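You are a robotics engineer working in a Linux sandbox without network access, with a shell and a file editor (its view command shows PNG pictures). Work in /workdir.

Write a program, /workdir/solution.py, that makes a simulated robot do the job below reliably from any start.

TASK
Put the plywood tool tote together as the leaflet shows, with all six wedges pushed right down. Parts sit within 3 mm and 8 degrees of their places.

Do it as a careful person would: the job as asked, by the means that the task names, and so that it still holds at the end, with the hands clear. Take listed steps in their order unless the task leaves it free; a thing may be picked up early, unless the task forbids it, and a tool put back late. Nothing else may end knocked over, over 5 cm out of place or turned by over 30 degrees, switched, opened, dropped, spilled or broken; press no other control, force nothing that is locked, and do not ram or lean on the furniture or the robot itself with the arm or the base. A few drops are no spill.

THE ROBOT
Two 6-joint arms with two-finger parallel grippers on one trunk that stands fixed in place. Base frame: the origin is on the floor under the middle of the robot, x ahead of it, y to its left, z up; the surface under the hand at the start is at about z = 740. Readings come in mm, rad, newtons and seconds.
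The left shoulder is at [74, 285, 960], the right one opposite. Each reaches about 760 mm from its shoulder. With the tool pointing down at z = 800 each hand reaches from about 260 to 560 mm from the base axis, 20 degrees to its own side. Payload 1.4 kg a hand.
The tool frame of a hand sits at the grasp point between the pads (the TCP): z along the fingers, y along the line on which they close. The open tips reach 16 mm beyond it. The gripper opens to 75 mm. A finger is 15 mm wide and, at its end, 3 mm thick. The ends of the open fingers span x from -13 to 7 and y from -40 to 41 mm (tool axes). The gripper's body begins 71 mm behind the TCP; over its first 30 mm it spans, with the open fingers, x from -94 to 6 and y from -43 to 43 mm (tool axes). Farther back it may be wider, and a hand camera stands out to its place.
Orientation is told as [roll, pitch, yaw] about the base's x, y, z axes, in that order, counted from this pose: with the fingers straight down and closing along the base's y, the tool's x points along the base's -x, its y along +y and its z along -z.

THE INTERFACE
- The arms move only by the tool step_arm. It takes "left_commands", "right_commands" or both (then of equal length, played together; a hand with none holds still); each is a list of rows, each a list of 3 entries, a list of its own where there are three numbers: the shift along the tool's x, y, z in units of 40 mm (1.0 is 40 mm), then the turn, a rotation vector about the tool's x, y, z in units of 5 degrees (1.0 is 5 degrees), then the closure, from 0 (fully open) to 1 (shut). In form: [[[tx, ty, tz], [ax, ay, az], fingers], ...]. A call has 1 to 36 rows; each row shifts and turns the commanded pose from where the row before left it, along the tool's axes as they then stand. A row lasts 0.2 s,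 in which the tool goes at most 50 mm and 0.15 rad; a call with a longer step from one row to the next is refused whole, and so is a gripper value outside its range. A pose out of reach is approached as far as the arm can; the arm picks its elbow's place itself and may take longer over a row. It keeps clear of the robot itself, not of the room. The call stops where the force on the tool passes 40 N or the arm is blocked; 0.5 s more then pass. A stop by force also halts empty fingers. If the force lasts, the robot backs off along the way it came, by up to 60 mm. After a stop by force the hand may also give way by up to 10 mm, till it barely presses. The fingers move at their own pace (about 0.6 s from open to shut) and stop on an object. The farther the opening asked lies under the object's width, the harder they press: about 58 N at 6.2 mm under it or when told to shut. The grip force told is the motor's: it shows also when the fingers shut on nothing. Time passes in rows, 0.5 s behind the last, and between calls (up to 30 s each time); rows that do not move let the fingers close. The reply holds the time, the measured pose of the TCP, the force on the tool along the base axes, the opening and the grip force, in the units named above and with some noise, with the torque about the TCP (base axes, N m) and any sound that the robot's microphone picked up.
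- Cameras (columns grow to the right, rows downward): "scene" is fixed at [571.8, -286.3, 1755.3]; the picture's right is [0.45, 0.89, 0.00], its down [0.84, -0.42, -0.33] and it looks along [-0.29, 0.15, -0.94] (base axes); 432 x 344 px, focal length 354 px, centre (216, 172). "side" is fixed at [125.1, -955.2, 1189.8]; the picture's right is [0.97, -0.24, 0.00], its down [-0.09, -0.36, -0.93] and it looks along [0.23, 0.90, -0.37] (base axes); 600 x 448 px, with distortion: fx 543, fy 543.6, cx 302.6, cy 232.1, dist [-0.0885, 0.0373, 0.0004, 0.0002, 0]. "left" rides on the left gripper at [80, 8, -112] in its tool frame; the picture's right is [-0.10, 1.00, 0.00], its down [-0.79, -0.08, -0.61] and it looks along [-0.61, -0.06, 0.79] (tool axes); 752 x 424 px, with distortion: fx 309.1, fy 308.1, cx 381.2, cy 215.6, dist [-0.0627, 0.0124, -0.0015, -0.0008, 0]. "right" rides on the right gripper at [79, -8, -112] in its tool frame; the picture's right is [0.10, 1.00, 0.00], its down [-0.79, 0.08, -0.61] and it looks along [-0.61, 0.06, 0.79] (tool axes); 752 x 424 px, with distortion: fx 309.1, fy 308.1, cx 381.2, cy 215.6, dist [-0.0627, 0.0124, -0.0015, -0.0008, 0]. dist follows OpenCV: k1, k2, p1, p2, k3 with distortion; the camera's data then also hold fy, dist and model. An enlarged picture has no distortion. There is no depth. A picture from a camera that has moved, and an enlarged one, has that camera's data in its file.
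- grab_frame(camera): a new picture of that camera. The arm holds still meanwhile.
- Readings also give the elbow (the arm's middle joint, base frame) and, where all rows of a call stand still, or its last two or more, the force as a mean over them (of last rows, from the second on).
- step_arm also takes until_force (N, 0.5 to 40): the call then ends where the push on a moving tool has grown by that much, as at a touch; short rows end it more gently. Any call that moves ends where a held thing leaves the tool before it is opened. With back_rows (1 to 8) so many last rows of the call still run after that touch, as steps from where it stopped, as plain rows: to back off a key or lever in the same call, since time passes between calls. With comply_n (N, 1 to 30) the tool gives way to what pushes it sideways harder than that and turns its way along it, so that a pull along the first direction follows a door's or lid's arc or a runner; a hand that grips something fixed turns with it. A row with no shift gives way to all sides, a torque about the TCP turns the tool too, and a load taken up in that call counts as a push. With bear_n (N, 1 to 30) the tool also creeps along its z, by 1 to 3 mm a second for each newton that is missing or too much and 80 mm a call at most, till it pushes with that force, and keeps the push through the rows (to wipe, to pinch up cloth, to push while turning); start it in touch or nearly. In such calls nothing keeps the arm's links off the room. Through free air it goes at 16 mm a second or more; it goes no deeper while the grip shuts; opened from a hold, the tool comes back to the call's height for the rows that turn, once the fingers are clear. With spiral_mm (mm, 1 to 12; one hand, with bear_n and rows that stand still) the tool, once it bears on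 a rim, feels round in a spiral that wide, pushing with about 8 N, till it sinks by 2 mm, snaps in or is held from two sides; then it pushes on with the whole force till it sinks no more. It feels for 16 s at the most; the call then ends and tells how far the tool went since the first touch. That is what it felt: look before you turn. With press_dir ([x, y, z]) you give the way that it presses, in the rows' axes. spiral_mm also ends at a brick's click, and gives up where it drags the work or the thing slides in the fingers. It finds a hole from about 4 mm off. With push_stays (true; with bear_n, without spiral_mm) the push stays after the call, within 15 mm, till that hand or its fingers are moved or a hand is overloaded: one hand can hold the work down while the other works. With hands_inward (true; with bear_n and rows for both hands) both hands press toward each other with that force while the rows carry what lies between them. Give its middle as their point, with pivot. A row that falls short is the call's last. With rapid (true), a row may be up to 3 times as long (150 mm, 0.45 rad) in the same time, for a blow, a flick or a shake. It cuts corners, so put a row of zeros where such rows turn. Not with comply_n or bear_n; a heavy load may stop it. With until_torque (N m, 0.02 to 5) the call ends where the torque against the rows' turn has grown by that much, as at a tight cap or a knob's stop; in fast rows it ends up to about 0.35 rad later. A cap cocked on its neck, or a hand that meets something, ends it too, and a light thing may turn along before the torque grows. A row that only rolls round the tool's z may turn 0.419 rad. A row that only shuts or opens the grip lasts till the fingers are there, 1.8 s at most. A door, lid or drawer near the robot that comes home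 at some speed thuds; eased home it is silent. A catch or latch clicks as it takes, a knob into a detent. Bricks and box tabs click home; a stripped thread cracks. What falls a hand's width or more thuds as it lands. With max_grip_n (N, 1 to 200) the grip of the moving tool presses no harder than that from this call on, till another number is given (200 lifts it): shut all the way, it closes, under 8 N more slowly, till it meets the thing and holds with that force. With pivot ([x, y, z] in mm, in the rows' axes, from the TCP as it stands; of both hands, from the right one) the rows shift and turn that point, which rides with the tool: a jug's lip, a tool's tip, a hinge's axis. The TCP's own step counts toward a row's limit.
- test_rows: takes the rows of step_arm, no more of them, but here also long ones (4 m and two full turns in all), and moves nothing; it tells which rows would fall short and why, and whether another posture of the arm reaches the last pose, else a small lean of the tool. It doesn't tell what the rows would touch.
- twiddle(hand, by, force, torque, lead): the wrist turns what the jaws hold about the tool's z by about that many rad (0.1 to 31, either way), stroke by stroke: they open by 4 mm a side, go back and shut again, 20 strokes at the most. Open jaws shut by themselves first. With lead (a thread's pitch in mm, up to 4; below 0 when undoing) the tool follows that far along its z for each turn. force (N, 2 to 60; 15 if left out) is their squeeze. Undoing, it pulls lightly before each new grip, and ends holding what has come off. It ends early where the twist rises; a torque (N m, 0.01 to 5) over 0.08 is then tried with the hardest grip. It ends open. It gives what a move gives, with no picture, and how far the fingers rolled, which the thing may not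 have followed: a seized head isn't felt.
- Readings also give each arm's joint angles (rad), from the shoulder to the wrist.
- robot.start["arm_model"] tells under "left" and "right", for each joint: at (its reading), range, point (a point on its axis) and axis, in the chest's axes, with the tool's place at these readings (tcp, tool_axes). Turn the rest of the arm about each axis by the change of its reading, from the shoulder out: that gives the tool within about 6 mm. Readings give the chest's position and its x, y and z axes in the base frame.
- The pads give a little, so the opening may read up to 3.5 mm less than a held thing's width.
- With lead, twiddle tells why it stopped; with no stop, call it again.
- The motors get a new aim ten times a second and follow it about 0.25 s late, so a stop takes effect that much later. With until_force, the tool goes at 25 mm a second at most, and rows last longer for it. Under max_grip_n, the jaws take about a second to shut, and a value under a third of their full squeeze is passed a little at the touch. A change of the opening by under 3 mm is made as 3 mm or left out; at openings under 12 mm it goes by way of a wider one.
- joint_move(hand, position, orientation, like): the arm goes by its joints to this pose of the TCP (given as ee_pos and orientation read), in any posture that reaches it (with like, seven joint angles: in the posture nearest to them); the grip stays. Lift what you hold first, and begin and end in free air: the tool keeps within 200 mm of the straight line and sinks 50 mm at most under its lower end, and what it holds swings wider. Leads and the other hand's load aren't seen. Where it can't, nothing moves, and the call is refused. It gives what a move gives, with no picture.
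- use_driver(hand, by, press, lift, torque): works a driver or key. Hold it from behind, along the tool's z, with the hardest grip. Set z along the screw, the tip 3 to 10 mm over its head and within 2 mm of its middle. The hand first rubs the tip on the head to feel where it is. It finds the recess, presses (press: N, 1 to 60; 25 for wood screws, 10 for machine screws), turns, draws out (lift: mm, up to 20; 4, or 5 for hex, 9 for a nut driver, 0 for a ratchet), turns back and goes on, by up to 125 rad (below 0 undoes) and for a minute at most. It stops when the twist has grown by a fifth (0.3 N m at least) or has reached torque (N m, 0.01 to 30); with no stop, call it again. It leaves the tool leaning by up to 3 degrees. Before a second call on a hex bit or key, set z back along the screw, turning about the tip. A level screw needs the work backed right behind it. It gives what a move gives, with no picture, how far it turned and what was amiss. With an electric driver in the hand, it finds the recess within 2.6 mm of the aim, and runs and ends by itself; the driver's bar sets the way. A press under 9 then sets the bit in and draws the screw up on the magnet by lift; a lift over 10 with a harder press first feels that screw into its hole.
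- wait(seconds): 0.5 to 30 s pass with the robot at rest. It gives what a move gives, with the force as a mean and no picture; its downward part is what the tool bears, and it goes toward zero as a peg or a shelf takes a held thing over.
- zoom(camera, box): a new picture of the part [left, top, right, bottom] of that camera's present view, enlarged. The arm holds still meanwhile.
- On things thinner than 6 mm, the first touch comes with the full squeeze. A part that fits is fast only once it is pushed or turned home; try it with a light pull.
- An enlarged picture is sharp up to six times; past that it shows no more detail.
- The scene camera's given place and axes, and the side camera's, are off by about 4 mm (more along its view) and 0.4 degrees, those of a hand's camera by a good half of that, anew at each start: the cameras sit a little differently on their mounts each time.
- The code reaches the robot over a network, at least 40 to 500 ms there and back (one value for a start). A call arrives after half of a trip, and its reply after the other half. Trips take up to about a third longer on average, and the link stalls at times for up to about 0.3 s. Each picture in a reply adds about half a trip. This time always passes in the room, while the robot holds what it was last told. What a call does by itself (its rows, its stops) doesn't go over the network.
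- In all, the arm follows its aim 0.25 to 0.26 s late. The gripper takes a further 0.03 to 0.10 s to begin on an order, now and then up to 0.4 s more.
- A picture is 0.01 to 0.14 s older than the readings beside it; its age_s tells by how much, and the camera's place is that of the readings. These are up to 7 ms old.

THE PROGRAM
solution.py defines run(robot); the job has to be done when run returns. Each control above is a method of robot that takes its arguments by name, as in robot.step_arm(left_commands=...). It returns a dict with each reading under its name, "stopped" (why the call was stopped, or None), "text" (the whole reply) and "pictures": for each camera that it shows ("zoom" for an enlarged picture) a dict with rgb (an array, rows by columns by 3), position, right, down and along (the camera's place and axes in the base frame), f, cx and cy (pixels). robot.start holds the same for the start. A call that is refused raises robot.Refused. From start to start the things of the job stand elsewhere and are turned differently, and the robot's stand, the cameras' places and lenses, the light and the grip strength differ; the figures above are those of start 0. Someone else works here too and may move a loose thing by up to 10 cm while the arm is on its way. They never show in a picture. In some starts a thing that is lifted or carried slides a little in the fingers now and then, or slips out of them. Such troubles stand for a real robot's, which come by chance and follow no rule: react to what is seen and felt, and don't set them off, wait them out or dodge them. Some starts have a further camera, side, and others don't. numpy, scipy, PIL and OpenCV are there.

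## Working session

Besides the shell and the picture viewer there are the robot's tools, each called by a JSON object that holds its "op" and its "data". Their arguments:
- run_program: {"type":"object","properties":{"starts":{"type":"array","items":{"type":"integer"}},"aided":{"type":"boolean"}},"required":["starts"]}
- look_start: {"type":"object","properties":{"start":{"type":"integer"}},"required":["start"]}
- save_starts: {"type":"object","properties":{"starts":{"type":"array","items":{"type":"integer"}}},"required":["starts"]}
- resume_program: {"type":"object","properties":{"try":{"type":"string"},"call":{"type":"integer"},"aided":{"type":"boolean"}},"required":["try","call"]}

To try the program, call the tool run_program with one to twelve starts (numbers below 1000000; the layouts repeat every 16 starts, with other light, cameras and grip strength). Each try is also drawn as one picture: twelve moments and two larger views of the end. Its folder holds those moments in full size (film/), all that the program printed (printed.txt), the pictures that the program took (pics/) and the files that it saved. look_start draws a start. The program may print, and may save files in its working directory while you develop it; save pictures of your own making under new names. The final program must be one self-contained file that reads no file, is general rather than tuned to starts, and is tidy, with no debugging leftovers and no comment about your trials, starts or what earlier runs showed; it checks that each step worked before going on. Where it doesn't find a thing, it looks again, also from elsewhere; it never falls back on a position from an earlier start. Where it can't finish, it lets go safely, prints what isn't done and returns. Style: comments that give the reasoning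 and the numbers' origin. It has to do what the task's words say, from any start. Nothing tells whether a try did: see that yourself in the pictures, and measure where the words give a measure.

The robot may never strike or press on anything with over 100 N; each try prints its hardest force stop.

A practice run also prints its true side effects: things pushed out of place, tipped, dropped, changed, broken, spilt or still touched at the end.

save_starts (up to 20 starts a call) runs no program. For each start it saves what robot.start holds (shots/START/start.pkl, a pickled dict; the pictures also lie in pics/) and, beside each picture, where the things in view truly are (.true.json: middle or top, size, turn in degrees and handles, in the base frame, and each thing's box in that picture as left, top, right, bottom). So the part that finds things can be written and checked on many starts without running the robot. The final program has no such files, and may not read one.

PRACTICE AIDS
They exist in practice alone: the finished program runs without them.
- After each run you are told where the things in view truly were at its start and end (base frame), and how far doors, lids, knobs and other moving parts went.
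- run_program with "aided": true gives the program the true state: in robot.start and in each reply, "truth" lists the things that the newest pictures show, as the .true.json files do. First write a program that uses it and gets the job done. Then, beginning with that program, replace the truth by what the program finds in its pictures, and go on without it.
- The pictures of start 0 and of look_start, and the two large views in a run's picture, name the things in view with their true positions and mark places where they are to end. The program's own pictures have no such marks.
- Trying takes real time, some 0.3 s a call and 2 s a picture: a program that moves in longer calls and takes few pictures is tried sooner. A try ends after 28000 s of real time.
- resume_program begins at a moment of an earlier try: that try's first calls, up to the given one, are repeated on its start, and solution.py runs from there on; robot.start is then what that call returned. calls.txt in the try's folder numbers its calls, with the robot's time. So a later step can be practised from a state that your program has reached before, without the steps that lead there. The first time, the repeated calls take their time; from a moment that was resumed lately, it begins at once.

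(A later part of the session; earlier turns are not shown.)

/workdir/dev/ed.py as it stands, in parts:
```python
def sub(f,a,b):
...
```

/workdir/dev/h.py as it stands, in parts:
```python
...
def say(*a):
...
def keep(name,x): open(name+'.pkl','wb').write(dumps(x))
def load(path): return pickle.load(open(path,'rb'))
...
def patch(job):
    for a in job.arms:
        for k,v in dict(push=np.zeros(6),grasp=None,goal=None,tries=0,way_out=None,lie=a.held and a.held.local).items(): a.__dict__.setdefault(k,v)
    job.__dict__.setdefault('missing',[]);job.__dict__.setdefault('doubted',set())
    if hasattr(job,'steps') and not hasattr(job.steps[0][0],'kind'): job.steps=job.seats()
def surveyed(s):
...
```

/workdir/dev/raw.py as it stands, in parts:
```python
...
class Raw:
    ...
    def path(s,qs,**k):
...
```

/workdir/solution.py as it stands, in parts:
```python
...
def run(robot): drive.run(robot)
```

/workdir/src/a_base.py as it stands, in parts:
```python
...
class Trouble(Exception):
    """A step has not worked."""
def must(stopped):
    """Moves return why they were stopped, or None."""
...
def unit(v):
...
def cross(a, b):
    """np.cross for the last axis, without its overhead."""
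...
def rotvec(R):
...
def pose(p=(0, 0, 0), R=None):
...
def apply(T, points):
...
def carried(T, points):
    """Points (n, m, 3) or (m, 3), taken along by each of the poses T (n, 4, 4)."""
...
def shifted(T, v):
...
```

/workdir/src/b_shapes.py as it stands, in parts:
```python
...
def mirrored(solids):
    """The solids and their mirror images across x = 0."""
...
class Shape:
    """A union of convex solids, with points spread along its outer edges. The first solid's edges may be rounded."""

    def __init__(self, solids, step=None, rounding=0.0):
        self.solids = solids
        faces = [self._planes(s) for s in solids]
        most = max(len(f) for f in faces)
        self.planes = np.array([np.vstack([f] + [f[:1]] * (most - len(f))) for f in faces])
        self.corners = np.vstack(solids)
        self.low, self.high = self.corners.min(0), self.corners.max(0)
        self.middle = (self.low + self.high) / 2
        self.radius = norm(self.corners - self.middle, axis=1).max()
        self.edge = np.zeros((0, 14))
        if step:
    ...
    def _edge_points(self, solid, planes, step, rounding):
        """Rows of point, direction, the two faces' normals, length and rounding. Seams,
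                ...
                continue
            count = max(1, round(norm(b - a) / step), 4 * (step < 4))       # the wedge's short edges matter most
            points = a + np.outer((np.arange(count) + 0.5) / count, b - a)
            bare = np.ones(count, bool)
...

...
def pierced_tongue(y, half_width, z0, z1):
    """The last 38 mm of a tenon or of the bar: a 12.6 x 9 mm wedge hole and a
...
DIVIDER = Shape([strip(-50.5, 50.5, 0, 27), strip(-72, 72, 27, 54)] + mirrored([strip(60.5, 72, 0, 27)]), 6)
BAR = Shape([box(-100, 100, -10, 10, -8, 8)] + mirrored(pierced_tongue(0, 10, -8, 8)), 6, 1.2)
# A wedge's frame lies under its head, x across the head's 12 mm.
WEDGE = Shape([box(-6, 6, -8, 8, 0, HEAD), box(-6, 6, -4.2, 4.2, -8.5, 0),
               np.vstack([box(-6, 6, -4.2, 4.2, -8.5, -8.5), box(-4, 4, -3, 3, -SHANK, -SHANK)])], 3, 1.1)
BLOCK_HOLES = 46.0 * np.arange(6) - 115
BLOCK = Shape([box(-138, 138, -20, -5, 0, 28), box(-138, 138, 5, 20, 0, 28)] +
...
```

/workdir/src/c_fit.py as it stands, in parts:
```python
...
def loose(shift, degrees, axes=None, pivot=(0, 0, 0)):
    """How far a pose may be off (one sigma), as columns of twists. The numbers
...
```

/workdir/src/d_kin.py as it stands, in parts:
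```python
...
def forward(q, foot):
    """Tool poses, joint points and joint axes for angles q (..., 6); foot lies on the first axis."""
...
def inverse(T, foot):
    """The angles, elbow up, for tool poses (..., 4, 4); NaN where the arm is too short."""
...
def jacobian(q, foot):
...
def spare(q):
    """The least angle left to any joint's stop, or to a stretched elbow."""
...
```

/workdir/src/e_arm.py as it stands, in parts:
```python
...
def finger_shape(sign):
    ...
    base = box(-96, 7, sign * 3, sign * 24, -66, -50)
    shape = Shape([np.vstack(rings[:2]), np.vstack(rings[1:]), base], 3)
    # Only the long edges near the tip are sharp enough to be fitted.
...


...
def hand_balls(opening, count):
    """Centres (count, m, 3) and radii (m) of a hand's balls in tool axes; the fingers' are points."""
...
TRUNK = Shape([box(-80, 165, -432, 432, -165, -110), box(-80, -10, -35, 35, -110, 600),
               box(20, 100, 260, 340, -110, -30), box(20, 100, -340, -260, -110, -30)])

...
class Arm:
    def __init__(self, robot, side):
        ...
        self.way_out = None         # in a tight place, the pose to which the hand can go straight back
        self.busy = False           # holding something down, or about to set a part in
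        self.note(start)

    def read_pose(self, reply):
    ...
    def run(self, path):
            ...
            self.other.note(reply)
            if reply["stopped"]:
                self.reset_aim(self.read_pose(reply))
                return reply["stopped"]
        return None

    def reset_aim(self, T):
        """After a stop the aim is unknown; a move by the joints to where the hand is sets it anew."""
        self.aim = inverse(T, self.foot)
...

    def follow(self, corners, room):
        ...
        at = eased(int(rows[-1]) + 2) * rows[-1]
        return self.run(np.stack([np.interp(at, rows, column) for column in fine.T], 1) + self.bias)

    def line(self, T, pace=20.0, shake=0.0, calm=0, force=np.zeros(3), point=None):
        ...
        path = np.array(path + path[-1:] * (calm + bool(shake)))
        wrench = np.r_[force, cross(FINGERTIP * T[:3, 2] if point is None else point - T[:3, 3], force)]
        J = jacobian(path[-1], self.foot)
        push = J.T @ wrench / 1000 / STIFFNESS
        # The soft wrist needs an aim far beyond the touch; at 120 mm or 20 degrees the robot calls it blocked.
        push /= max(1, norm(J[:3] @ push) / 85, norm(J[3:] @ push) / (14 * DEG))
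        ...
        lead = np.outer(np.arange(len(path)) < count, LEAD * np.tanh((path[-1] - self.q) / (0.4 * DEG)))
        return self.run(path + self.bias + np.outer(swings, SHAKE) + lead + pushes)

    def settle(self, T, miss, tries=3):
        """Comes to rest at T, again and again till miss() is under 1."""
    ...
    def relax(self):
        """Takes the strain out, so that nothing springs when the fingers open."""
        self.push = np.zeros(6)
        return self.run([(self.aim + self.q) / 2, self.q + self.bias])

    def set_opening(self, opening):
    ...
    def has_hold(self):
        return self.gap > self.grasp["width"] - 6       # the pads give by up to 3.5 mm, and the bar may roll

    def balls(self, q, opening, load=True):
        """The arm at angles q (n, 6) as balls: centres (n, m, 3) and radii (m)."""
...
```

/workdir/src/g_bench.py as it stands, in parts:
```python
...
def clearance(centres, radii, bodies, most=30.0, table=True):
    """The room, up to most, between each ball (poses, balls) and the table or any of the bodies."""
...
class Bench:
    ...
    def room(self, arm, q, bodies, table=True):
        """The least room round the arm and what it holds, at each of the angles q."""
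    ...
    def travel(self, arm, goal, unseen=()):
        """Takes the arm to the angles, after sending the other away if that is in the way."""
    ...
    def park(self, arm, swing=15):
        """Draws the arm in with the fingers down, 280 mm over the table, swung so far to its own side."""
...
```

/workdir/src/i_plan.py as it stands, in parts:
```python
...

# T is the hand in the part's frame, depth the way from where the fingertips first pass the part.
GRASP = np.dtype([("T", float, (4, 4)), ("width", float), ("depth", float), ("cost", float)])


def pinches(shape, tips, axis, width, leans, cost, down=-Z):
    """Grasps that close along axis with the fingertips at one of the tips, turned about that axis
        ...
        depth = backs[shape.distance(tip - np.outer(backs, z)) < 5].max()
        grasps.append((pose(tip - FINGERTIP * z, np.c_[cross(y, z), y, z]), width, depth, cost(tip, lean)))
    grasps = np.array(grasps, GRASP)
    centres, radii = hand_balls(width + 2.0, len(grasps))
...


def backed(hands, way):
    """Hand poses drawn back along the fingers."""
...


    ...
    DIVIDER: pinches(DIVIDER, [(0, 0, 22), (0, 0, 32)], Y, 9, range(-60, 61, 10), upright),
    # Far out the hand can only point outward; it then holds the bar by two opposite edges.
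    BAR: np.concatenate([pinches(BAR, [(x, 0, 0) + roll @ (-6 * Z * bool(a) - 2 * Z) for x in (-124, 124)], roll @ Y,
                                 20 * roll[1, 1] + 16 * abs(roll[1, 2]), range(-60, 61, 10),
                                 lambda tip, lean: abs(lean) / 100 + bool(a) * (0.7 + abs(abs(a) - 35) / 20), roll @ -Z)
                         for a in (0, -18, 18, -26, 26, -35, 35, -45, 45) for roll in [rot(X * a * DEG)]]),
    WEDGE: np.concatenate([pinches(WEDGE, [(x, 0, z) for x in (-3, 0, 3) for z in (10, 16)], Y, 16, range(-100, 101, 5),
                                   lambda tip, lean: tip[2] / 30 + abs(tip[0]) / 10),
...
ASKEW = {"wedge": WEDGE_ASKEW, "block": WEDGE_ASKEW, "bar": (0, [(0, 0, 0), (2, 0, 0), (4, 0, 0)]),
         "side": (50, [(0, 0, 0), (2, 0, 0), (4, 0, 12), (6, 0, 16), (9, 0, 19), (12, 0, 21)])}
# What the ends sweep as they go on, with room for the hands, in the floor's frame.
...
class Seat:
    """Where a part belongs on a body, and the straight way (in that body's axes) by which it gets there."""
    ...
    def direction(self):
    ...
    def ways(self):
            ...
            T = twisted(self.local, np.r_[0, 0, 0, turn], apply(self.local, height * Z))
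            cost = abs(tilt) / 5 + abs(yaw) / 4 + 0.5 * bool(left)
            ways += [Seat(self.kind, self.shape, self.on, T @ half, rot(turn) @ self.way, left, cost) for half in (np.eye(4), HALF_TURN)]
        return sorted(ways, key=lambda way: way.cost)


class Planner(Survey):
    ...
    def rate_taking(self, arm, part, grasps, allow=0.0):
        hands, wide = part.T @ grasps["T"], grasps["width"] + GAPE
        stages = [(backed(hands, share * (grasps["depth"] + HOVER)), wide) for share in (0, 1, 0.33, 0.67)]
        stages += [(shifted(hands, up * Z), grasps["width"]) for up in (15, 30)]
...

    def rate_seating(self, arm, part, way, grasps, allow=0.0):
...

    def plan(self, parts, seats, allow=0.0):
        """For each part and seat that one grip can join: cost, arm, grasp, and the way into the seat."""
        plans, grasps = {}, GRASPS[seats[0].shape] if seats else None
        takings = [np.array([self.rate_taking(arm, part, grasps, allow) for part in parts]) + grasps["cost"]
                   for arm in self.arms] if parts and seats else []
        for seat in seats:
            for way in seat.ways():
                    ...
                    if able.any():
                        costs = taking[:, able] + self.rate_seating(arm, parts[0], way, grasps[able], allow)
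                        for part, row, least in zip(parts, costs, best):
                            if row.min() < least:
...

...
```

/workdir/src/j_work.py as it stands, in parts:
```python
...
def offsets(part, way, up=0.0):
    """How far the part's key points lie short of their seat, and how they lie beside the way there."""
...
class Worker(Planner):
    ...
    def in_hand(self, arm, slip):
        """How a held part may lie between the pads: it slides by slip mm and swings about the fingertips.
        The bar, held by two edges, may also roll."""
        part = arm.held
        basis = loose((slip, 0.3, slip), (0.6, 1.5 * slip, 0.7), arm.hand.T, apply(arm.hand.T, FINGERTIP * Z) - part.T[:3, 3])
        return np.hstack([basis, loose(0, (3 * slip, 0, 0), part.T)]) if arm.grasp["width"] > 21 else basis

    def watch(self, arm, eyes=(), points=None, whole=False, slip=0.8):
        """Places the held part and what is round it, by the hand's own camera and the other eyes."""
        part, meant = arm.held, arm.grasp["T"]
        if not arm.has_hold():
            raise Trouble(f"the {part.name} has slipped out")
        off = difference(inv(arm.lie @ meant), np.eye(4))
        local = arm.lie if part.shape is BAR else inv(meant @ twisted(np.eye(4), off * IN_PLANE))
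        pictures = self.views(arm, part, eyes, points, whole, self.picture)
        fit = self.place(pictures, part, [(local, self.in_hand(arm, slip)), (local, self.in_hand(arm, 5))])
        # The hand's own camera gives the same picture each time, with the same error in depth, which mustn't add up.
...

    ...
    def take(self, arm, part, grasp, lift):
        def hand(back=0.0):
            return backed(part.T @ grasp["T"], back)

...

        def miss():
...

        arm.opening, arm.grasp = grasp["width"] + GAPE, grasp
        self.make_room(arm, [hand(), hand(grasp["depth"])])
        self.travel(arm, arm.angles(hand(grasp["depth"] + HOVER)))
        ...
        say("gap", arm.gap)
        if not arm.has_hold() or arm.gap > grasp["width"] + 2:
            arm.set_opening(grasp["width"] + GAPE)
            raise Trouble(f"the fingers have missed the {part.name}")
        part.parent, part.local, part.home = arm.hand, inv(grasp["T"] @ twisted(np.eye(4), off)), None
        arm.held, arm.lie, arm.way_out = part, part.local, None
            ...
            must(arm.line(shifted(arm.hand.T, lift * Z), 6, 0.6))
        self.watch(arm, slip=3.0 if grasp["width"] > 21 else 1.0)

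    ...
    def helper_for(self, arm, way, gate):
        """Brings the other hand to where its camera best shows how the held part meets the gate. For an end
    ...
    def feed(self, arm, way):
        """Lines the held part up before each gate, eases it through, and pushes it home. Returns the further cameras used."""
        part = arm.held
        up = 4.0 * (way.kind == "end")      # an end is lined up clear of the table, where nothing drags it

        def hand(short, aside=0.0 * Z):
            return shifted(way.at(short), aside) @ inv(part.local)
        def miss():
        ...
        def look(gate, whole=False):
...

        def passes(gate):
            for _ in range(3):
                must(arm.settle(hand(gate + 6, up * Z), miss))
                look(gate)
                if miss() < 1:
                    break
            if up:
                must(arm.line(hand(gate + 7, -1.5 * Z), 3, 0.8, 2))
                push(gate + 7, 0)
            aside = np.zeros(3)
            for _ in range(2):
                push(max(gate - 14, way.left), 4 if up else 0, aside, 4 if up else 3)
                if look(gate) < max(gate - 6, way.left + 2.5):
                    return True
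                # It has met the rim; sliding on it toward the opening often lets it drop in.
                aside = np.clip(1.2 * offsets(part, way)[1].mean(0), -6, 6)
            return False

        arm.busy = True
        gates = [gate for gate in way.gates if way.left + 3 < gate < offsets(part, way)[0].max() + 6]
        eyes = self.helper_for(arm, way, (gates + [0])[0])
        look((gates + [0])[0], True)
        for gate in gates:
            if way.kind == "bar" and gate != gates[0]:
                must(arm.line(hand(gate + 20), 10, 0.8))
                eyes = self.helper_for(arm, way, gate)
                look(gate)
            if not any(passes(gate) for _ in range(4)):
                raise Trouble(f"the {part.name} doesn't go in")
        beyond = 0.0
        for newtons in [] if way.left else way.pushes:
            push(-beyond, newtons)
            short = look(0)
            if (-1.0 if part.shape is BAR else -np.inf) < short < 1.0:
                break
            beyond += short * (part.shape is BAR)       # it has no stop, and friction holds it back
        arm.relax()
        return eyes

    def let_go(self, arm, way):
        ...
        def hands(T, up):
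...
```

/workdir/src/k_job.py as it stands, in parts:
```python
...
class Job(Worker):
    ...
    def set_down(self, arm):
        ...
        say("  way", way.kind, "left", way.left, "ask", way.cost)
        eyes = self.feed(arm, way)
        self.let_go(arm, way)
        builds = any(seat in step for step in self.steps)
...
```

```bash
cd /workdir/dev; python - <<'EOF'
from h import *
import re
for f in sorted(glob.glob('/workdir/runs/02[2-7]_start*/calls.pkl')):
    for n,name,k,r in load(f):
        for line in r['text'].splitlines():
            if 'out of reach' in line: print(f.split('/')[3],n,line[:12],line[line.index('can:')+4:][:150])
print([k for k in r])
EOF
cat exp1.py | head -30; grep -rn "test_rows" *.py | head
```

```text
027_start0 317 left hand ou  row 13 (row 13: the arm would meet the robot's body; short by 13.0 mm and 0.017 rad)
027_start0 332 right hand o  row 30 (row 30: the arm would meet the robot's body; short by 5.0 mm and 0.035 rad)
['stopped', 'text', '2.98 times; it has an f, cx and cy of its own']
arm=[a for a in job.arms if a.held][0];part=arm.held
way=job.bring(arm,arm.goal);gate=21
def hand(short,aside=0*Z): return shifted(way.at(short),aside)@inv(part.local)
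def miss(): return norm(offsets(part,way)[1],axis=1).max()/1.3
def now():
    s,b=offsets(part,way);return np.r_[(b@way.on.T[:3,:3])[0,:2],s[0]].round(1)
def look(): job.watch(arm,[],job.focus(way,part,gate))
V=[(1.5,1.3,9),(3,1.0,12)]
for rep in range(8):
    for pace,shake,deep in V:
        for _ in range(3):
            arm.settle(hand(gate+6),miss);look()
            if miss()<1: break
        out=[now()];aside=0*Z
        arm.line(hand(gate-deep),pace,shake,2)
        for k in range(3):
            out.append(now())
            if out[-1][2]<gate-3 or k==2: break
            look();aside=aside+offsets(part,way)[1].mean(0)*1.2
            arm.line(hand(gate-deep+3,aside),2,1.2,2)
        say('RES',pace,shake,*out,'IN' if out[-1][2]<gate-3 else 'miss')
        arm.line(hand(gate+8),4,.8)
```

```bash
cd /workdir/dev; cat > exp1.py <<'EOF'
arm=job.arms[0];job.park(arm.other,105)
T0=pose((300,120,900),TOOL_DOWN);job.travel(arm,inverse(T0,arm.foot))
rng=np.random.default_rng(1);out=[]
for opening in (75,30):
    arm.set_opening(opening)
    n=60000
    T=np.tile(np.eye(4),(n,1,1))
    az,lean,spin=rng.uniform((-np.pi,0,-np.pi),(np.pi,65*DEG,np.pi),(n,3)).T
    T[:,:3,:3]=Rotation.from_euler('ZYZ',np.c_[az,np.pi-lean,spin]).as_matrix();T[:,:3,3]=rng.uniform((150,-50,760),(300,400,900),(n,3))
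    q=inverse(T,arm.foot);ok=spare(q)>8*DEG;T,q=T[ok],q[ok]
    c,rad=hand_balls(opening,len(T));room=clearance(carried(T,c),rad,[job.trunk],80,False).min(1)
    for k in np.flatnonzero((room>-12)&(room<25))[:130]:
        far=shifted(T[k],(70,0,0))
        if not spare(inverse(far,arm.foot))>0: continue
        qs=[arm.aim+(inverse(far,arm.foot)-arm.aim)*s for s in (0,.33,.66,1)]
        P=[forward(a,arm.foot)[0] for a in qs]+[shifted(T[k],(s,0,0)) for s in range(40,-21,-2)]
        rows=[[((inv(a)@b)[:3,3]/40).tolist(),(rotvec(inv(a)@b)/(5*DEG)).tolist(),1-opening/75] for a,b in zip(P,P[1:])]
        try: r=robot.test_rows(left_commands=rows)
        except robot.Refused as e: r={'text':'REFUSED '+str(e)}
        out.append((opening,T[k],q[k],r['text']))
        if len(out)<3: say(r)
keep('probe',out)
EOF
cat > cfg.py <<'EOF'
OV=False
TROUBLES=3
EXP='/workdir/dev/exp1.py'
RESUME='/workdir/runs/027_start0/ck_19.pkl'
EOF
ls ../runs/027_start0/ck_19.pkl
```

```text
../runs/027_start0/ck_19.pkl
```

{"op": "resume_program", "data": {"try": "027_start0", "call": 19}}

```text
start 0: the program did not end by itself; ended at 32 s after 3 calls; force stops 0; side effects: none; picture: runs/028_start0/film.png
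truly, at the start (base frame, mm): tote floor middle [372.0, -170.0, 758.0], turned -85.0 degrees; handle bar middle [495.0, -148.0, 767.0], turned -97.0 degrees; tote end middle [362.0, 258.0, 824.0], turned -12.0 degrees; tote side middle [350.0, 205.0, 776.0], turned -12.0 degrees; tote divider middle [338.0, 151.0, 776.0], turned -12.0 degrees; tote end middle [379.0, -508.0, 824.0], turned -9.0 degrees; tote side middle [387.0, -454.0, 776.0], turned -9.0 degrees; tote divider middle [396.0, -399.0, 776.0], turned -9.0 degrees; wedge middle [187.0, 28.0, 763.0], turned -118.0 degrees; wedge middle [252.0, -7.0, 763.0], turned -114.0 degrees; wedge middle [188.0, -106.0, 763.0], turned 28.0 degrees; wedge middle [220.0, -143.0, 770.0], turned -90.0 degrees; wedge middle [276.0, -216.0, 746.0], turned -10.0 degrees; wedge middle [220.0, -235.0, 770.0], turned -90.0 degrees; right panel holder middle [387.0, -454.0, 752.0], turned -99.0 degrees; wedge block middle [220.0, -120.0, 754.0], turned -90.0 degrees
truly, at the end (base frame, mm): tote floor middle [372.0, -170.0, 758.0], turned -85.0 degrees; handle bar middle [495.0, -148.0, 767.0], turned -97.0 degrees; tote end middle [362.0, 258.0, 824.0], turned -12.0 degrees; tote side middle [350.0, 205.0, 776.0], turned -12.0 degrees; tote divider middle [338.0, 151.0, 776.0], turned -12.0 degrees; tote end middle [379.0, -508.0, 824.0], turned -9.0 degrees; tote side middle [387.0, -454.0, 776.0], turned -9.0 degrees; tote divider middle [396.0, -399.0, 776.0], turned -9.0 degrees; wedge middle [187.0, 28.0, 763.0], turned -118.0 degrees; wedge middle [252.0, -7.0, 763.0], turned -114.0 degrees; wedge middle [188.0, -106.0, 763.0], turned 28.0 degrees; wedge middle [220.0, -143.0, 770.0], turned -90.0 degrees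; wedge middle [276.0, -216.0, 746.0], turned -10.0 degrees; wedge middle [220.0, -235.0, 770.0], turned -90.0 degrees; left panel holder middle [350.0, 205.0, 752.0], turned -102.0 degrees; wedge block middle [220.0, -120.0, 754.0], turned -90.0 degrees
```

```bash
cd /workdir/dev; cat ../runs/028_start0/printed.txt | tail -5; free -m; sed -i 's/n=60000/n=5000/' exp1.py
```

```text
               total        used        free      shared  buff/cache   available
Mem:            3984         243        3839          13          49        3740
Swap:              0           0           0
```

{"op": "resume_program", "data": {"try": "027_start0", "call": 19}}

```text
start 0: the program ran to its end; ended at 82 s after 256 calls; force stops 0; side effects: none; picture: runs/029_start0/film.png
truly, at the start (base frame, mm): tote floor middle [372.0, -170.0, 758.0], turned -85.0 degrees; handle bar middle [495.0, -148.0, 767.0], turned -97.0 degrees; tote end middle [362.0, 258.0, 824.0], turned -12.0 degrees; tote side middle [350.0, 205.0, 776.0], turned -12.0 degrees; tote divider middle [338.0, 151.0, 776.0], turned -12.0 degrees; tote end middle [379.0, -508.0, 824.0], turned -9.0 degrees; tote side middle [387.0, -454.0, 776.0], turned -9.0 degrees; tote divider middle [396.0, -399.0, 776.0], turned -9.0 degrees; wedge middle [187.0, 28.0, 763.0], turned -118.0 degrees; wedge middle [252.0, -7.0, 763.0], turned -114.0 degrees; wedge middle [188.0, -106.0, 763.0], turned 28.0 degrees; wedge middle [220.0, -143.0, 770.0], turned -90.0 degrees; wedge middle [276.0, -216.0, 746.0], turned -10.0 degrees; wedge middle [220.0, -235.0, 770.0], turned -90.0 degrees; right panel holder middle [387.0, -454.0, 752.0], turned -99.0 degrees; wedge block middle [220.0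, -120.0, 754.0], turned -90.0 degrees
truly, at the end (base frame, mm): tote floor middle [372.0, -170.0, 758.0], turned -85.0 degrees; handle bar middle [495.0, -148.0, 767.0], turned -97.0 degrees; tote end middle [362.0, 258.0, 824.0], turned -12.0 degrees; tote side middle [350.0, 205.0, 776.0], turned -12.0 degrees; tote divider middle [338.0, 151.0, 776.0], turned -12.0 degrees; tote end middle [379.0, -508.0, 824.0], turned -9.0 degrees; tote side middle [387.0, -454.0, 776.0], turned -9.0 degrees; tote divider middle [396.0, -399.0, 776.0], turned -9.0 degrees; wedge middle [187.0, 28.0, 763.0], turned -118.0 degrees; wedge middle [252.0, -7.0, 763.0], turned -114.0 degrees; wedge middle [188.0, -106.0, 763.0], turned 28.0 degrees; wedge middle [220.0, -143.0, 770.0], turned -90.0 degrees; wedge middle [276.0, -216.0, 746.0], turned -10.0 degrees; wedge middle [220.0, -235.0, 770.0], turned -90.0 degrees; left panel holder middle [350.0, 205.0, 752.0], turned -102.0 degrees; wedge block middle [220.0, -120.0, 754.0], turned -90.0 degrees
```

```bash
cd /workdir/dev; cut -c1-700 ../runs/029_start0/log.txt | head -3; python - <<'EOF'
from h import *
import re
P=load('/workdir/runs/029_start0/probe.pkl')
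from collections import Counter
print(Counter(re.sub(r'[-\d.]+','#',p[3])[:230] for p in P).most_common(5))
EOF
```

```text
[  23   31.6] {'stopped': None, 'text': "left hand would fall short: row 29, 30, 31, 32, 33, 34 (row 29: the arm would meet the robot's body; short by 4.0 mm and 0.0 rad; no clear posture reaches the last pose from here; it does with the tool turned by [-0.14, 0.419, -0.279] rad about the base axes)", 'left hand would fall short': "row 29, 30, 31, 32, 33, 34 (row 29: the arm would meet the robot's body; short by 4.0 mm and 0.0 rad; no clear posture reaches the last pose from here; it does with the tool turned by [-0.14, 0.419, -0.279] rad about the base axes)", 'pictures': {}}
[  24   31.6] {'stopped': None, 'text': "left hand would fall short: row 17, 18, 19, 20, 21, 22, 23, 24, 25, 26, 27, 28, 29, 30, 31, 32, 33, 34 (row 17: the arm would meet the robot's body; short by 4.0 mm and 0.0 rad; no clear posture reaches the last pose from here)", 'left hand would fall short': "row 17, 18, 19, 20, 21, 22, 23, 24, 25, 26, 27, 28, 29, 30, 31, 32, 33, 34 (row 17: the arm would meet the robot's body; short by 4.0 mm and 0.0 rad; no clear posture reaches the last pose from here)", 'pictures': {}}
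[('every row is in reach', 86), ("left hand would fall short: row #, #, #, #, #, #, # (row #: the arm would meet the robot's body; short by # mm and # rad; no clear posture reaches the last pose from here; it does with the tool turned by [#, #, #] rad about the ba", 11), ("left hand would fall short: row #, #, #, #, #, #, #, #, #, #, #, #, #, #, #, #, #, #, #, #, #, #, #, #, #, #, #, #, #, #, # (row #: the arm would meet the robot's body; short by # mm and # rad; no clear posture reaches the last po", 9), ("left hand would fall short: row #, #, #, #, # (row #: the arm would meet the robot's body; short by # mm and # rad; no clear posture reaches the last pose from here)", 8), ("left hand would fall short: row #, #, #, #, #, #, #, #, #, # (row #: the arm would meet the robot's body; short by # mm and # rad; no clear posture reaches the last pose from here)", 7)]
```

```bash
cd /workdir/dev; cat > t23.py <<'EOF'
from h import *
import re
from sc import *
P=load('/workdir/runs/029_start0/probe.pkl');b=surveyed(0);arm=b.arms[0]
D=[]
for op,T,q,text in P:
    m=re.search(r"\(row (\d+): ([a-z '’]+)",text)
    if not m: D.append((op,shifted(T,(-20,0,0)),False))
    elif 'body' in m[2] and int(m[1])>4: D.append((op,shifted(T,(40-2*(int(m[1])-4)+3,0,0)),True))
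    else: print(text[text.index('(row'):][:70]) if 0 else 0
print(len(D),sum(d[2] for d in D))
keep('/workdir/tmp/edge',D)
for hit in (True,False):
  R=[]
  for op,T,h_ in D:
    if h_!=hit: continue
    c,rad=hand_balls(op,1);room=clearance(carried(T[None],c),rad,[b.trunk],80,False)[0];k=room.argmin();nf=len(rad)-41
    q=inverse(T,arm.foot);cc,rr=arm.balls(q,op);links=clearance(cc,rr,[b.trunk],80,False)[0][-11:].min()
    groups=[room[:nf].min(),room[nf:nf+30].min(),room[nf+30:nf+35].min(),room[nf+35:].min(),links]
    R.append((op,np.argmin(groups),min(groups)))
  R=np.array(R)
  for op in(75,30):
    for g in range(5):
        v=R[(R[:,0]==op)&(R[:,1]==g),2]
        print(hit,op,['finger','rail','motor','cam','link'][g],np.sort(v).round().astype(int).tolist())
EOF
python t23.py
```

```text
239 153
True 75 finger [-3, -3, -3, -2, -2, -2, -2, -2, -2, -2, -1, -1, -1, -1, -1, -1, -1, -1, -1, -1, 0, 0, 0, 0, 0, 0, 0, 0, 0, 0, 0, 0, 0, 1, 1, 1, 1, 1, 2, 2, 2, 2, 3, 3, 3, 3, 4, 4, 4, 4, 4, 5, 6, 6, 6, 6, 7, 7, 9, 12, 12, 12, 13, 18]
True 75 rail [2]
True 75 motor []
True 75 cam [-13, -8, -8, -5, -3, -2, -2, 2, 4, 4, 8, 21]
True 75 link []
True 30 finger [-2, -2, -2, -2, -2, -2, -2, -2, -1, -1, -1, -1, -1, -1, 0, 0, 0, 0, 0, 0, 0, 0, 0, 1, 1, 1, 1, 1, 1, 1, 1, 1, 2, 2, 4, 5, 5, 5, 5, 5, 5, 5, 6, 6, 6, 6, 8, 9, 9, 9, 10, 17, 22]
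True 30 rail [-6, -5, -5, -4, -4, -3, -2, -2, -2, 5, 5]
True 30 motor [-4]
True 30 cam [-12, -12, -8, -8, -7, -6, -6, -5, -4, 1, 19]
True 30 link []
False 75 finger [-18, -2, -1, 0, 3, 3, 3, 3, 3, 4, 4, 6, 6, 6, 7, 7, 7, 8, 10, 10, 10, 11, 15, 16, 16, 18, 19, 20, 21, 23]
False 75 rail [1]
False 75 motor []
False 75 cam [7, 7, 8, 10, 14, 15, 16, 17, 24]
False 75 link [-5]
False 30 finger [-2, -2, 0, 0, 2, 2, 3, 3, 4, 5, 5, 5, 6, 8, 8, 9, 10, 11, 11, 13, 14, 16, 17, 22, 22, 23, 25]
False 30 rail [-9, -7, -6, -3, 0, 3, 7, 16]
False 30 motor []
False 30 cam [-12, 2, 10, 14, 18, 22, 24, 24]
False 30 link [-7, 12]
```

```bash
cd /workdir/dev; cat > t24.py <<'EOF'
from h import *
D=load('/workdir/tmp/edge.pkl');b=surveyed(0);arm=b.arms[0]
for op,T,hit in D:
    if not hit: continue
    c,rad=hand_balls(op,1);P=carried(T[None],c);room=clearance(P,rad,[b.trunk],80,False)[0];k=room.argmin()
    if room.min()>6.5:
        # where the beam's front edges pass the hand, in tool axes
        out=[]
        for z in (850,795):
            e=apply(inv(T),np.c_[np.full(200,165),np.linspace(-300,500,200),np.full(200,z)])
            d=norm(e[:,None]-c[0][None],axis=2)-rad;i=d.min(1).argmin();out.append((e[i].round().astype(int).tolist(),int(d.min())))
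        print(op,round(room.min()),c[0,k].round().astype(int),P[0,k].round().astype(int),'n',(-T[0,:3]).round(2),*out)
EOF
python t24.py
```

```text
75 12 [  5 -38  16] [119 127 862] n [ 0.59 -0.78  0.21] ([14, 25, 2], 16) ([20, 43, 53], 40)
75 7 [-32 -45 -11] [172 240 852] n [-0.58 -0.78 -0.25] ([-36, -51, -10], 6) ([-23, -76, 38], 44)
75 21 [  87    8 -121] [139 306 942] n [ 0.82  0.5  -0.28] ([39, 83, -36], 41) ([59, 80, 19], 67)
75 12 [ -9  61 -63] [108 248 928] n [ 0.58  0.64 -0.5 ] ([-1, 42, 35], 19) ([15, 65, 83], 72)
75 7 [ -1 -60 -48] [170 153 857] n [-0.23 -0.6  -0.77] ([-8, -68, -46], 8) ([9, -113, -17], 60)
75 18 [  6 -45 -11] [183 229 865] n [ 0.85 -0.52 -0.1 ] ([23, -54, 2], 21) ([29, -56, 57], 49)
75 13 [  5 -41  16] [144 272 863] n [ 0.51 -0.85 -0.11] ([-12, -28, 31], 18) ([-2, -29, 86], 70)
75 8 [  87    8 -121] [165 391 876] n [ 0.83  0.51 -0.25] ([83, 23, -100], 8) ([50, 86, -82], 54)
75 12 [-47  60 -48] [112 352 941] n [-0.73  0.68  0.08] ([12, 37, 36], 20) ([25, 45, 89], 75)
75 9 [-80 -61 -53] [173  87 859] n [-0.94 -0.34  0.02] ([-88, -63, -44], 9) ([-85, -69, 11], 55)
30 9 [-7 15 16] [172 118 859] n [0.85 0.51 0.13] ([1, 13, 25], 9) ([15, -22, 74], 59)
30 17 [-96  18 -53] [117 344 938] n [-0.95  0.21  0.24] ([-41, -40, 17], 32) ([-34, -70, 69], 78)
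30 19 [  87    8 -121] [137 299 966] n [ 0.79  0.42 -0.45] ([29, 105, -70], 66) ([36, 142, -23], 111)
30 9 [  5 -18  16] [169 161 859] n [-0.69 -0.69 -0.21] ([0, -22, 25], 9) ([1, -39, 77], 64)
30 22 [  5 -18  16] [182 318 872] n [0.14 0.99 0.08] ([12, -3, 39], 26) ([27, -10, 91], 78)
30 10 [-42 -30 -30] [173 240 860] n [ 0.19 -0.76 -0.62] ([-66, -44, -34], 11) ([-14, -77, 23], 59)
30 9 [-63 -35 -41] [161  62 859] n [-0.63 -0.68 -0.38] ([-54, -41, -34], 9) ([-55, -67, 14], 55)
30 8 [-63 -35 -41] [163  39 858] n [-0.77 -0.63 -0.02] ([-63, -32, -33], 8) ([-55, -43, 22], 45)
```

```bash
cd /workdir/dev; cat >> t21.py <<'EOF'
A=[m for m in M if m['calm'] and np.abs(m['lag']).max()<2 and not(m['run']=='027_start0' and m['n']>316)]
for m in A:
    m['Jz']=jacobian(m['q1'],m['foot'])[2]/1000;m['panel']=6<m['gap']<9.5 and m['grip']>.99;m['bar']=18<m['gap']<22 and m['grip']>.99
for j in range(6):
    Xs=np.array([[1,m['tau'][j],m['Jz'][j]*m['panel'],m['Jz'][j]*m['bar'],np.tanh((m['dir'][j]-m['lag'][j])/.7)] for m in A]);y=np.array([m['lag'][j] for m in A])
    w=np.linalg.solve(Xs.T@Xs+1e-3*np.eye(5),Xs.T@y);print(j,w.round(3),'sd',y.std().round(2),(y-Xs@w).std().round(2),' as N:',(w[2:4]*DEG*STIFFNESS[j]).round(2))
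    r=y-Xs@w
    print('   per run/arm',np.array([r[[m['run']==k and m['side']==s for m in A]].mean() for k in sorted({m['run'] for m in A}) for s in('left','right')]).round(2))
EOF
python t21.py 2>/dev/null
```

```text
1484 1051 534
0 [0.02 0.   0.   0.   0.1 ] sd 0.19 0.18  as N: [0. 0.]
   per run/arm [ 0.01  0.12  0.06   nan  0.26  0.02 -0.    0.02 -0.06 -0.05 -0.01 -0.02  0.04 -0.16 -0.21  0.01]
1 [0.07 0.02 0.62 1.87 0.21] sd 0.37 0.26  as N: [0.86 2.61]
   per run/arm [ 0.11 -0.22 -0.08   nan  0.14 -0.07  0.   -0.14  0.06  0.01  0.22  0.02  0.14 -0.14 -0.06 -0.08]
2 [-0.02  0.04 -0.07 -3.13  0.08] sd 0.43 0.4  as N: [-0.1  -4.37]
   per run/arm [-0.32  0.13  0.07   nan -0.26  0.05 -0.03  0.02  0.11  0.38 -0.36  0.17 -0.04 -0.03  0.07  0.33]
3 [-0.05 -0.11  4.51  1.72 -0.02] sd 0.33 0.3  as N: [0.79 0.3 ]
   per run/arm [ 0.23  0.01  0.07   nan  0.02  0.08 -0.15 -0.3  -0.15 -0.08  0.25 -0.14 -0.16  0.05 -0.01 -0.22]
4 [0.01 0.34 3.33 7.79 0.01] sd 0.3 0.19  as N: [0.58 1.36]
   per run/arm [ 0.   -0.    0.06   nan -0.13 -0.02  0.14 -0.16 -0.01  0.35 -0.01 -0.04 -0.03 -0.02  0.08 -0.03]
5 [ 0.01  0.    0.46  4.35 -0.06] sd 0.23 0.23  as N: [0.08 0.76]
   per run/arm [-0.    0.26  0.08   nan -0.01 -0.04 -0.09 -0.07  0.02  0.15  0.14 -0.03  0.23 -0.13 -0.23 -0.13]
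```

```bash
cd /workdir/dev; cat ed.py; cat > e1.py <<'EOF'
from ed import sub
# shapes: more points on short edges
sub('b_shapes','''    """A union of convex solids, with points spread along its outer edges. The first solid's edges may be rounded."""

    def __init__(self, solids, step=None, rounding=0.0):
        self.solids = solids
''','''    """A union of convex solids, with points step mm apart along its outer edges, or at least
    so many on each where the short edges matter. The first solid's edges may be rounded."""

    def __init__(self, solids, step=None, rounding=0.0, least=1):
        self.solids, self.least = solids, least
''')
sub('b_shapes','''            count = max(1, round(norm(b - a) / step), 4 * (step < 4))       # the wedge's short edges matter most
''','''            count = max(round(norm(b - a) / step), min(self.least, round(norm(b - a) / 1.5)))
''')
sub('b_shapes','mirrored(pierced_tongue(0, 10, -8, 8)), 6, 1.2)','mirrored(pierced_tongue(0, 10, -8, 8)), 6, 1.2, 9)')
sub('b_shapes','-SHANK, -SHANK)])], 3, 1.1)','-SHANK, -SHANK)])], 3, 1.1, 4)')
sub('b_shapes','''BLOCK_HOLES = ''','''WEIGHTS = {END: 1.0, SIDE: 0.7, DIVIDER: 0.4, BAR: 0.55, WEDGE: 0.04}      # N, by their volumes at 0.65 g/cm3
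BLOCK_HOLES = ''')
sub('e_arm','Shape([np.vstack(rings[:2]), np.vstack(rings[1:]), base], 3)','Shape([np.vstack(rings[:2]), np.vstack(rings[1:]), base], 3, least=4)')
# trunk: the mounts are larger
sub('e_arm','box(20, 100, 260, 340, -110, -30), box(20, 100, -340, -260, -110, -30)])','box(10, 115, 245, 355, -110, 0), box(10, 115, -355, -245, -110, 0)])')
sub('e_arm','''            if reply["stopped"]:
                self.reset_aim(self.read_pose(reply))
                return reply["stopped"]
''','''            if reply["stopped"] or "out of reach" in reply["text"]:
                self.reset_aim(self.read_pose(reply))
                return reply["stopped"] or f"the {self.side} hand has fallen short of its aim"
''')
sub('e_arm','''"""After a stop the aim is unknown;''','''"""After a stop or a row that fell short the aim is unknown;''')
sub('e_arm','''        return self.run(np.stack([np.interp(at, rows, column) for column in fine.T], 1) + self.bias)
''','''        path = np.stack([np.interp(at, rows, column) for column in fine.T], 1)
        return self.run([q + self.allowance(q) for q in path])

    def allowance(self, q):
        """What the aim has to lie beyond the angles q for the soft joints to get there with their load."""
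        if not self.held:
            return self.bias
        lever = forward(q, self.foot)[0][:3, :3] @ apply(self.held.local, self.held.shape.middle)
        return self.bias + self.yielding(q, WEIGHTS[self.held.shape] * Z, lever)

    def yielding(self, q, force, lever):
        """How far the joints give under a force that acts at lever from the TCP."""
        return jacobian(q, self.foot).T @ np.r_[force, cross(lever, force)] / 1000 / STIFFNESS
''')
sub('e_arm','''        wrench = np.r_[force, cross(FINGERTIP * T[:3, 2] if point is None else point - T[:3, 3], force)]
        J = jacobian(path[-1], self.foot)
        push = J.T @ wrench / 1000 / STIFFNESS
''','''        push = self.yielding(path[-1], force, FINGERTIP * T[:3, 2] if point is None else point - T[:3, 3])
        J = jacobian(path[-1], self.foot)
''')
sub('e_arm','''        return self.run(path + self.bias + np.outer(swings, SHAKE) + lead + pushes)
''','''        return self.run(path + self.allowance(path[-1]) + np.outer(swings, SHAKE) + lead + pushes)

    def stir(self, axis, radius):
        """Takes the aim twice round a circle about the axis, as one feels for an opening."""
        rows = np.arange(1, 21)
        size = np.minimum(np.minimum(rows, rows[-1] - rows) / 3, 1)
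        spoke = radius * unit(cross(axis, X + Z))       # neither an upright nor a level axis lies along this
        circle = [np.r_[rot(axis * row * np.pi / 4) @ spoke, 0, 0, 0] for row in rows]
        swings = np.linalg.solve(jacobian(self.q, self.foot), np.transpose(circle)).T + np.outer((-1) ** rows, SHAKE)
        return self.run(self.aim + size[:, None] * swings)
''')
sub('e_arm','self.q + self.bias])','self.q + self.allowance(self.q)])')
sub('e_arm','''        return self.gap > self.grasp["width"] - 6       # the pads give by up to 3.5 mm, and the bar may roll
''','''        return -3.8 < self.gap - self.grasp["width"] < 2        # the pads give by up to 3.5 mm
''')
# grasps
sub('i_plan','''# T is the hand in the part's frame, depth the way from where the fingertips first pass the part.
GRASP = np.dtype([("T", float, (4, 4)), ("width", float), ("depth", float), ("cost", float)])
''','''# T is the hand in the part's frame and width the part's between the pads; come and span are the same
# before the fingers shut. Depth is the way from where the fingertips first pass the part.
GRASP = np.dtype([("T", float, (4, 4)), ("width", float), ("come", float, (4, 4)), ("span", float), ("depth", float), ("cost", float)])
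''')
sub('i_plan','''        grasps.append((pose(tip - FINGERTIP * z, np.c_[cross(y, z), y, z]), width, depth, cost(tip, lean)))
''','''        T = pose(tip - FINGERTIP * z, np.c_[cross(y, z), y, z])
        grasps.append((T, width, T, width, depth, cost(tip, lean)))
''')
sub('i_plan','''def backed(hands, way):''','''def bar_grasps(axis, width, down, rolls):
    """Far out the hand can only point outward. It may come rolled round the bar by up to some
    10 degrees less than the angle of the bar's diagonal; the shutting pads then roll the bar flat."""
    flat = pinches(BAR, [x * X + 7 * down for x in (-124, 124)], axis, width, range(-60, 61, 10), lambda tip, lean: abs(lean) / 100, down)
    grasps, rolls = np.tile(flat, len(rolls)), np.repeat(rolls, len(flat)) * DEG
    grasps["come"][:, :3] = Rotation.from_rotvec(np.outer(rolls, X)).as_matrix() @ grasps["T"][:, :3]
    grasps["span"] = width * np.cos(rolls) + (36 - width) * np.abs(np.sin(rolls))
    grasps["cost"] += 2 * np.abs(rolls)
    return grasps


def backed(hands, way):''')
sub('i_plan','''    # Far out the hand can only point outward; it then holds the bar by two opposite edges.
    BAR: np.concatenate([pinches(BAR, [(x, 0, 0) + roll @ (-6 * Z * bool(a) - 2 * Z) for x in (-124, 124)], roll @ Y,
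                                 20 * roll[1, 1] + 16 * abs(roll[1, 2]), range(-60, 61, 10),
                                 lambda tip, lean: abs(lean) / 100 + bool(a) * (0.7 + abs(abs(a) - 35) / 20), roll @ -Z)
                         for a in (0, -18, 18, -26, 26, -35, 35, -45, 45) for roll in [rot(X * a * DEG)]]),
''','''    BAR: np.concatenate([bar_grasps(Y, 20, -Z, [0, -13, 13, -26, 26]),
                         bar_grasps(Z, 16, Y, [-22, -30, -38]), bar_grasps(Z, 16, -Y, [22, 30, 38])]),
''')
sub('i_plan','''         "side": (50,''','''         "rest": (0, [(0, 0, 0)] + [(s * tilt, 0, tilt / 8) for tilt in (13, 26, 35) for s in (1, -1)]),
         "side": (50,''')
sub('i_plan','''        hands, wide = part.T @ grasps["T"], grasps["width"] + GAPE
''','''        hands, wide = part.T @ grasps["come"], grasps["span"] + GAPE
''')
sub('i_plan','''            ways += [Seat(self.kind, self.shape, self.on, T @ half, rot(turn) @ self.way, left, cost) for half in (np.eye(4), HALF_TURN)]
''','''            way = rot(turn) @ self.way if self.depth else self.way
            ways += [Seat(self.kind, self.shape, self.on, T @ half, way, left, cost) for half in (np.eye(4), HALF_TURN)]
''')
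sub('i_plan','''            cost = abs(tilt) / 5 + abs(yaw) / 4 + 0.5 * bool(left)
''','''            cost = abs(tilt) / (5 if self.depth else 20) + abs(yaw) / 4 + 0.5 * bool(left)
''')
sub('i_plan','''    def plan(self, parts, seats, allow=0.0):''','''    def shunning(self, arm, hands):
        """A cost for hand poses within some 50 mm and 20 degrees of one at which a move has failed."""
        costs = np.zeros(len(hands))
        for T in arm.failures:
            squared_angle = 3 - (hands[:, :3, :3] * T[:3, :3]).sum((1, 2))
            costs += 2.5 * np.exp(-(norm(hands[:, :3, 3] - T[:3, 3], axis=1) / 50) ** 2 - squared_angle / (20 * DEG) ** 2)
        return costs

    def plan(self, parts, seats, allow=0.0):''')
sub('i_plan','''        takings = [np.array([self.rate_taking(arm, part, grasps, allow) for part in parts]) + grasps["cost"]
                   for arm in self.arms] if parts and seats else []
''','''        takings = [np.array([self.rate_taking(arm, part, grasps, allow) + self.shunning(arm, part.T @ grasps["come"]) for part in parts])
                   + grasps["cost"] for arm in self.arms] if parts and seats else []
''')
sub('i_plan','''                        costs = taking[:, able] + self.rate_seating(arm, parts[0], way, grasps[able], allow)
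''','''                        costs = (taking[:, able] + self.rate_seating(arm, parts[0], way, grasps[able], allow) +
                                 self.shunning(arm, way.at() @ grasps["T"][able]))
''')
sub('e_arm','''        self.busy = False           # holding''','''        self.failures = []          # poses at which a move has failed
        self.busy = False           # holding''')
sub('j_work','''            return backed(part.T @ grasp["T"], back)''','''            return backed(part.T @ grasp["come"], back)''')
sub('j_work','''        arm.opening, arm.grasp = grasp["width"] + GAPE, grasp
''','''        arm.opening, arm.grasp = grasp["span"] + GAPE, grasp
        arm.failures.append(hand())     # till it has worked
''')
sub('j_work','''        if not arm.has_hold() or arm.gap > grasp["width"] + 2:
            arm.set_opening(grasp["width"] + GAPE)
            raise Trouble(f"the fingers have missed the {part.name}")
''','''        if not arm.has_hold():
            arm.set_opening(grasp["span"] + GAPE)
            self.doubted.add(part)
            raise Trouble(f"the fingers have missed the {part.name}")
        arm.failures.pop()
''')
sub('j_work','''        self.watch(arm, slip=3.0 if grasp["width"] > 21 else 1.0)''','''        self.watch(arm, slip=1.0 if grasp["span"] == grasp["width"] else 2.0)''')
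sub('j_work','''        """How a held part may lie between the pads: it slides by slip mm and swings about the fingertips.
        The bar, held by two edges, may also roll."""
        part = arm.held
        basis = loose((slip, 0.3, slip), (0.6, 1.5 * slip, 0.7), arm.hand.T, apply(arm.hand.T, FINGERTIP * Z) - part.T[:3, 3])
        return np.hstack([basis, loose(0, (3 * slip, 0, 0), part.T)]) if arm.grasp["width"] > 21 else basis
''','''        """How a held part may lie between the pads: it slides by slip mm and swings about the fingertips."""
        return loose((slip, 0.3, slip), (0.6, 1.5 * slip, 0.7), arm.hand.T, apply(arm.hand.T, FINGERTIP * Z) - arm.held.T[:3, 3])
''')
sub('j_work','''        def passes(gate):
            for _ in range(3):
                must(arm.settle(hand(gate + 6, up * Z), miss))
                look(gate)
                if miss() < 1:
                    break
            if up:
                must(arm.line(hand(gate + 7, -1.5 * Z), 3, 0.8, 2))
                push(gate + 7, 0)
            aside = np.zeros(3)
            for _ in range(2):
                push(max(gate - 14, way.left), 4 if up else 0, aside, 4 if up else 3)
                if look(gate) < max(gate - 6, way.left + 2.5):
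                    return True
                # It has met the rim; sliding on it toward the opening often lets it drop in.
                aside = np.clip(1.2 * offsets(part, way)[1].mean(0), -6, 6)
            return False
''','''        def passes(gate):
            for _ in range(3):
                must(arm.settle(hand(gate + 5.5, up * Z), miss))
                look(gate)
                if miss() < 1:
                    break
            if up:
                must(arm.line(hand(gate + 7, -1.5 * Z), 3, 0.8, 2))
                push(gate + 7, 0)
                push(gate - 14, 4)
            else:
                push(gate - lead - 7, 0, pace=3)
            aside = np.zeros(3)
            for radius in (2.5, 3.5, 5):
                if look(gate) < gate - lead - 2.5:
                    return True
                # It has met the rim. Pressed on lightly, it is slid toward the opening and round it.
                aside = np.clip(aside + offsets(part, way)[1].mean(0), -6, 6)
                push(gate - lead - 1, 2.5, aside)
                must(arm.stir(way.direction(), radius))
                say("   stirred", radius, aside.round(1))
            return look(gate) < gate - lead - 2.5
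''')
sub('j_work','''        def hand(short, aside=0.0 * Z):''','''        lead = 3.5 * (way.kind in ("end", "bar"))       # a tongue may still stick on its chamfer

        def hand(short, aside=0.0 * Z):''')
sub('j_work','''where nothing drags it

        lead''','''where nothing drags it
        lead''')
sub('j_work','''                must(arm.line(hand(gate + 20), 10, 0.8))
                eyes = self.helper_for(arm, way, gate)
                look(gate)
            if not any(passes(gate) for _ in range(4)):
                raise Trouble(f"the {part.name} doesn't go in")
        beyond = 0.0
        for newtons in [] if way.left else way.pushes:
            push(-beyond, newtons)
            short = look(0)
            if (-1.0 if part.shape is BAR else -np.inf) < short < 1.0:
                break
            beyond += short * (part.shape is BAR)       # it has no stop, and friction holds it back
        arm.relax()
        return eyes
''','''                # Borne on the window's sill, the bar adds more to the tote's hold on the table than to its drag.
                for short in np.linspace(gates[0] - 15, gate + 20, 5)[1:]:
                    must(arm.line(hand(short, -3 * Z), 8, 0.8, 1))
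                    if look(gates[0]) > short + 20:
                        raise Trouble("the bar drags the tote along")
                eyes = self.helper_for(arm, way, gate)
                look(gate)
            if not any(passes(gate) for _ in range(3)):
                raise Trouble(f"the {part.name} doesn't go in")
        beyond = 0.0
        for newtons in [0] if way.left else way.pushes:
            push(way.left - beyond, newtons)
            short = look(0)
            if (-0.8 if part.shape is BAR else -np.inf) < short < 0.8:
                break
            beyond += short * (part.shape is BAR)       # it has no stop, and friction holds it back
        arm.relax()
        if way.depth and short > way.gates[-1] - 2.5:
            raise Trouble(f"the {part.name} isn't far enough in to be let go")
        return eyes
''')
sub('k_job','''        eyes = self.feed(arm, way)
''','''        arm.failures.append(way.at() @ inv(part.local))     # till it has worked
        eyes = self.feed(arm, way)
        arm.failures.pop()
''')
sub('../dev/h','dict(push=np.zeros(6),','dict(failures=[],push=np.zeros(6),')
EOF
python e1.py && python -c "
from h import *
print({len(v) for v in GRASPS.values()},len(BAR.edge),len(WEDGE.edge),len(FINGERS[0].edge))"; cat t10.py
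```

```text
def sub(f,a,b):
    f='/workdir/'+f;s=open(f).read(); assert s.count(a)==1,(f,s.count(a),a); open(f,'w').write(s.replace(a,b))
from h import *
offline()
def desc(c,arm,g,way):
    T=way.at()@g['T'];lean=np.sign(T[2,0])*np.arccos(-T[2,2])/DEG
    return f"{way.kind[:2]}{way.at()[:3,3].round() if way.kind=='table' else ''}:{arm.side[0]}{c:.1f}/{lean:.0f}"+(f"w{g['width']:.0f}" if way.kind=='bar' else '')+(f"A{way.cost:.1f}" if way.cost else '')
for s in [int(a) for a in sys.argv[1:]]:
    b=surveyed(s);b.steps=b.seats();t0=time.time();out=[]
    while b.open_seats() and len(out)<25:
        try: part,seat,c,arm,g,way=b.next_move()
        except Trouble as t: out.append(str(t)+str([x.local[:3,3] for x in b.open_seats()]));break
        out.append(desc(c,arm,g,way));part.ride_on(None if seat.kind=='table' else seat.on);part.T=seat.at()
        if seat.kind not in('block','table','rest'): seat.part=part;part.home=seat.local
        if seat.kind=='end' and len(b.open_seats())==1:
            out+=[f'LOOSE{w.T[:3,3].round()}{w.T[:3,:3].round(1).tolist()}' for w in b.spare_parts(WEDGE) if w.parent is None]
    print(s,' '.join(out),round(time.time()-t0),'s',flush=True)Traceback (most recent call last):
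  File "/workdir/dev/e1.py", line 3, in <module>
    sub('b_shapes','''    """A union of convex solids, with points spread along its outer edges. The first solid's edges may be rounded."""
    ~~~^^^^^^^^^^^^^^^^^^^^^^^^^^^^^^^^^^^^^^^^^^^^^^^^^^^^^^^^^^^^^^^^^^^^^^^^^^^^^^^^^^^^^^^^^^^^^^^^^^^^^^^^^^^^^^^^^^^^^^^^^^^^^^^^^^^^
    
    
    ...<6 lines>...
            self.solids, self.least = solids, least
            ^^^^^^^^^^^^^^^^^^^^^^^^^^^^^^^^^^^^^^^
    ''')
    ^^^^
  File "/workdir/dev/ed.py", line 2, in sub
    f='/workdir/'+f;s=open(f).read(); assert s.count(a)==1,(f,s.count(a),a); open(f,'w').write(s.replace(a,b))
                      ~~~~^^^
FileNotFoundError: [Errno 2] No such file or directory: '/workdir/b_shapes'
```

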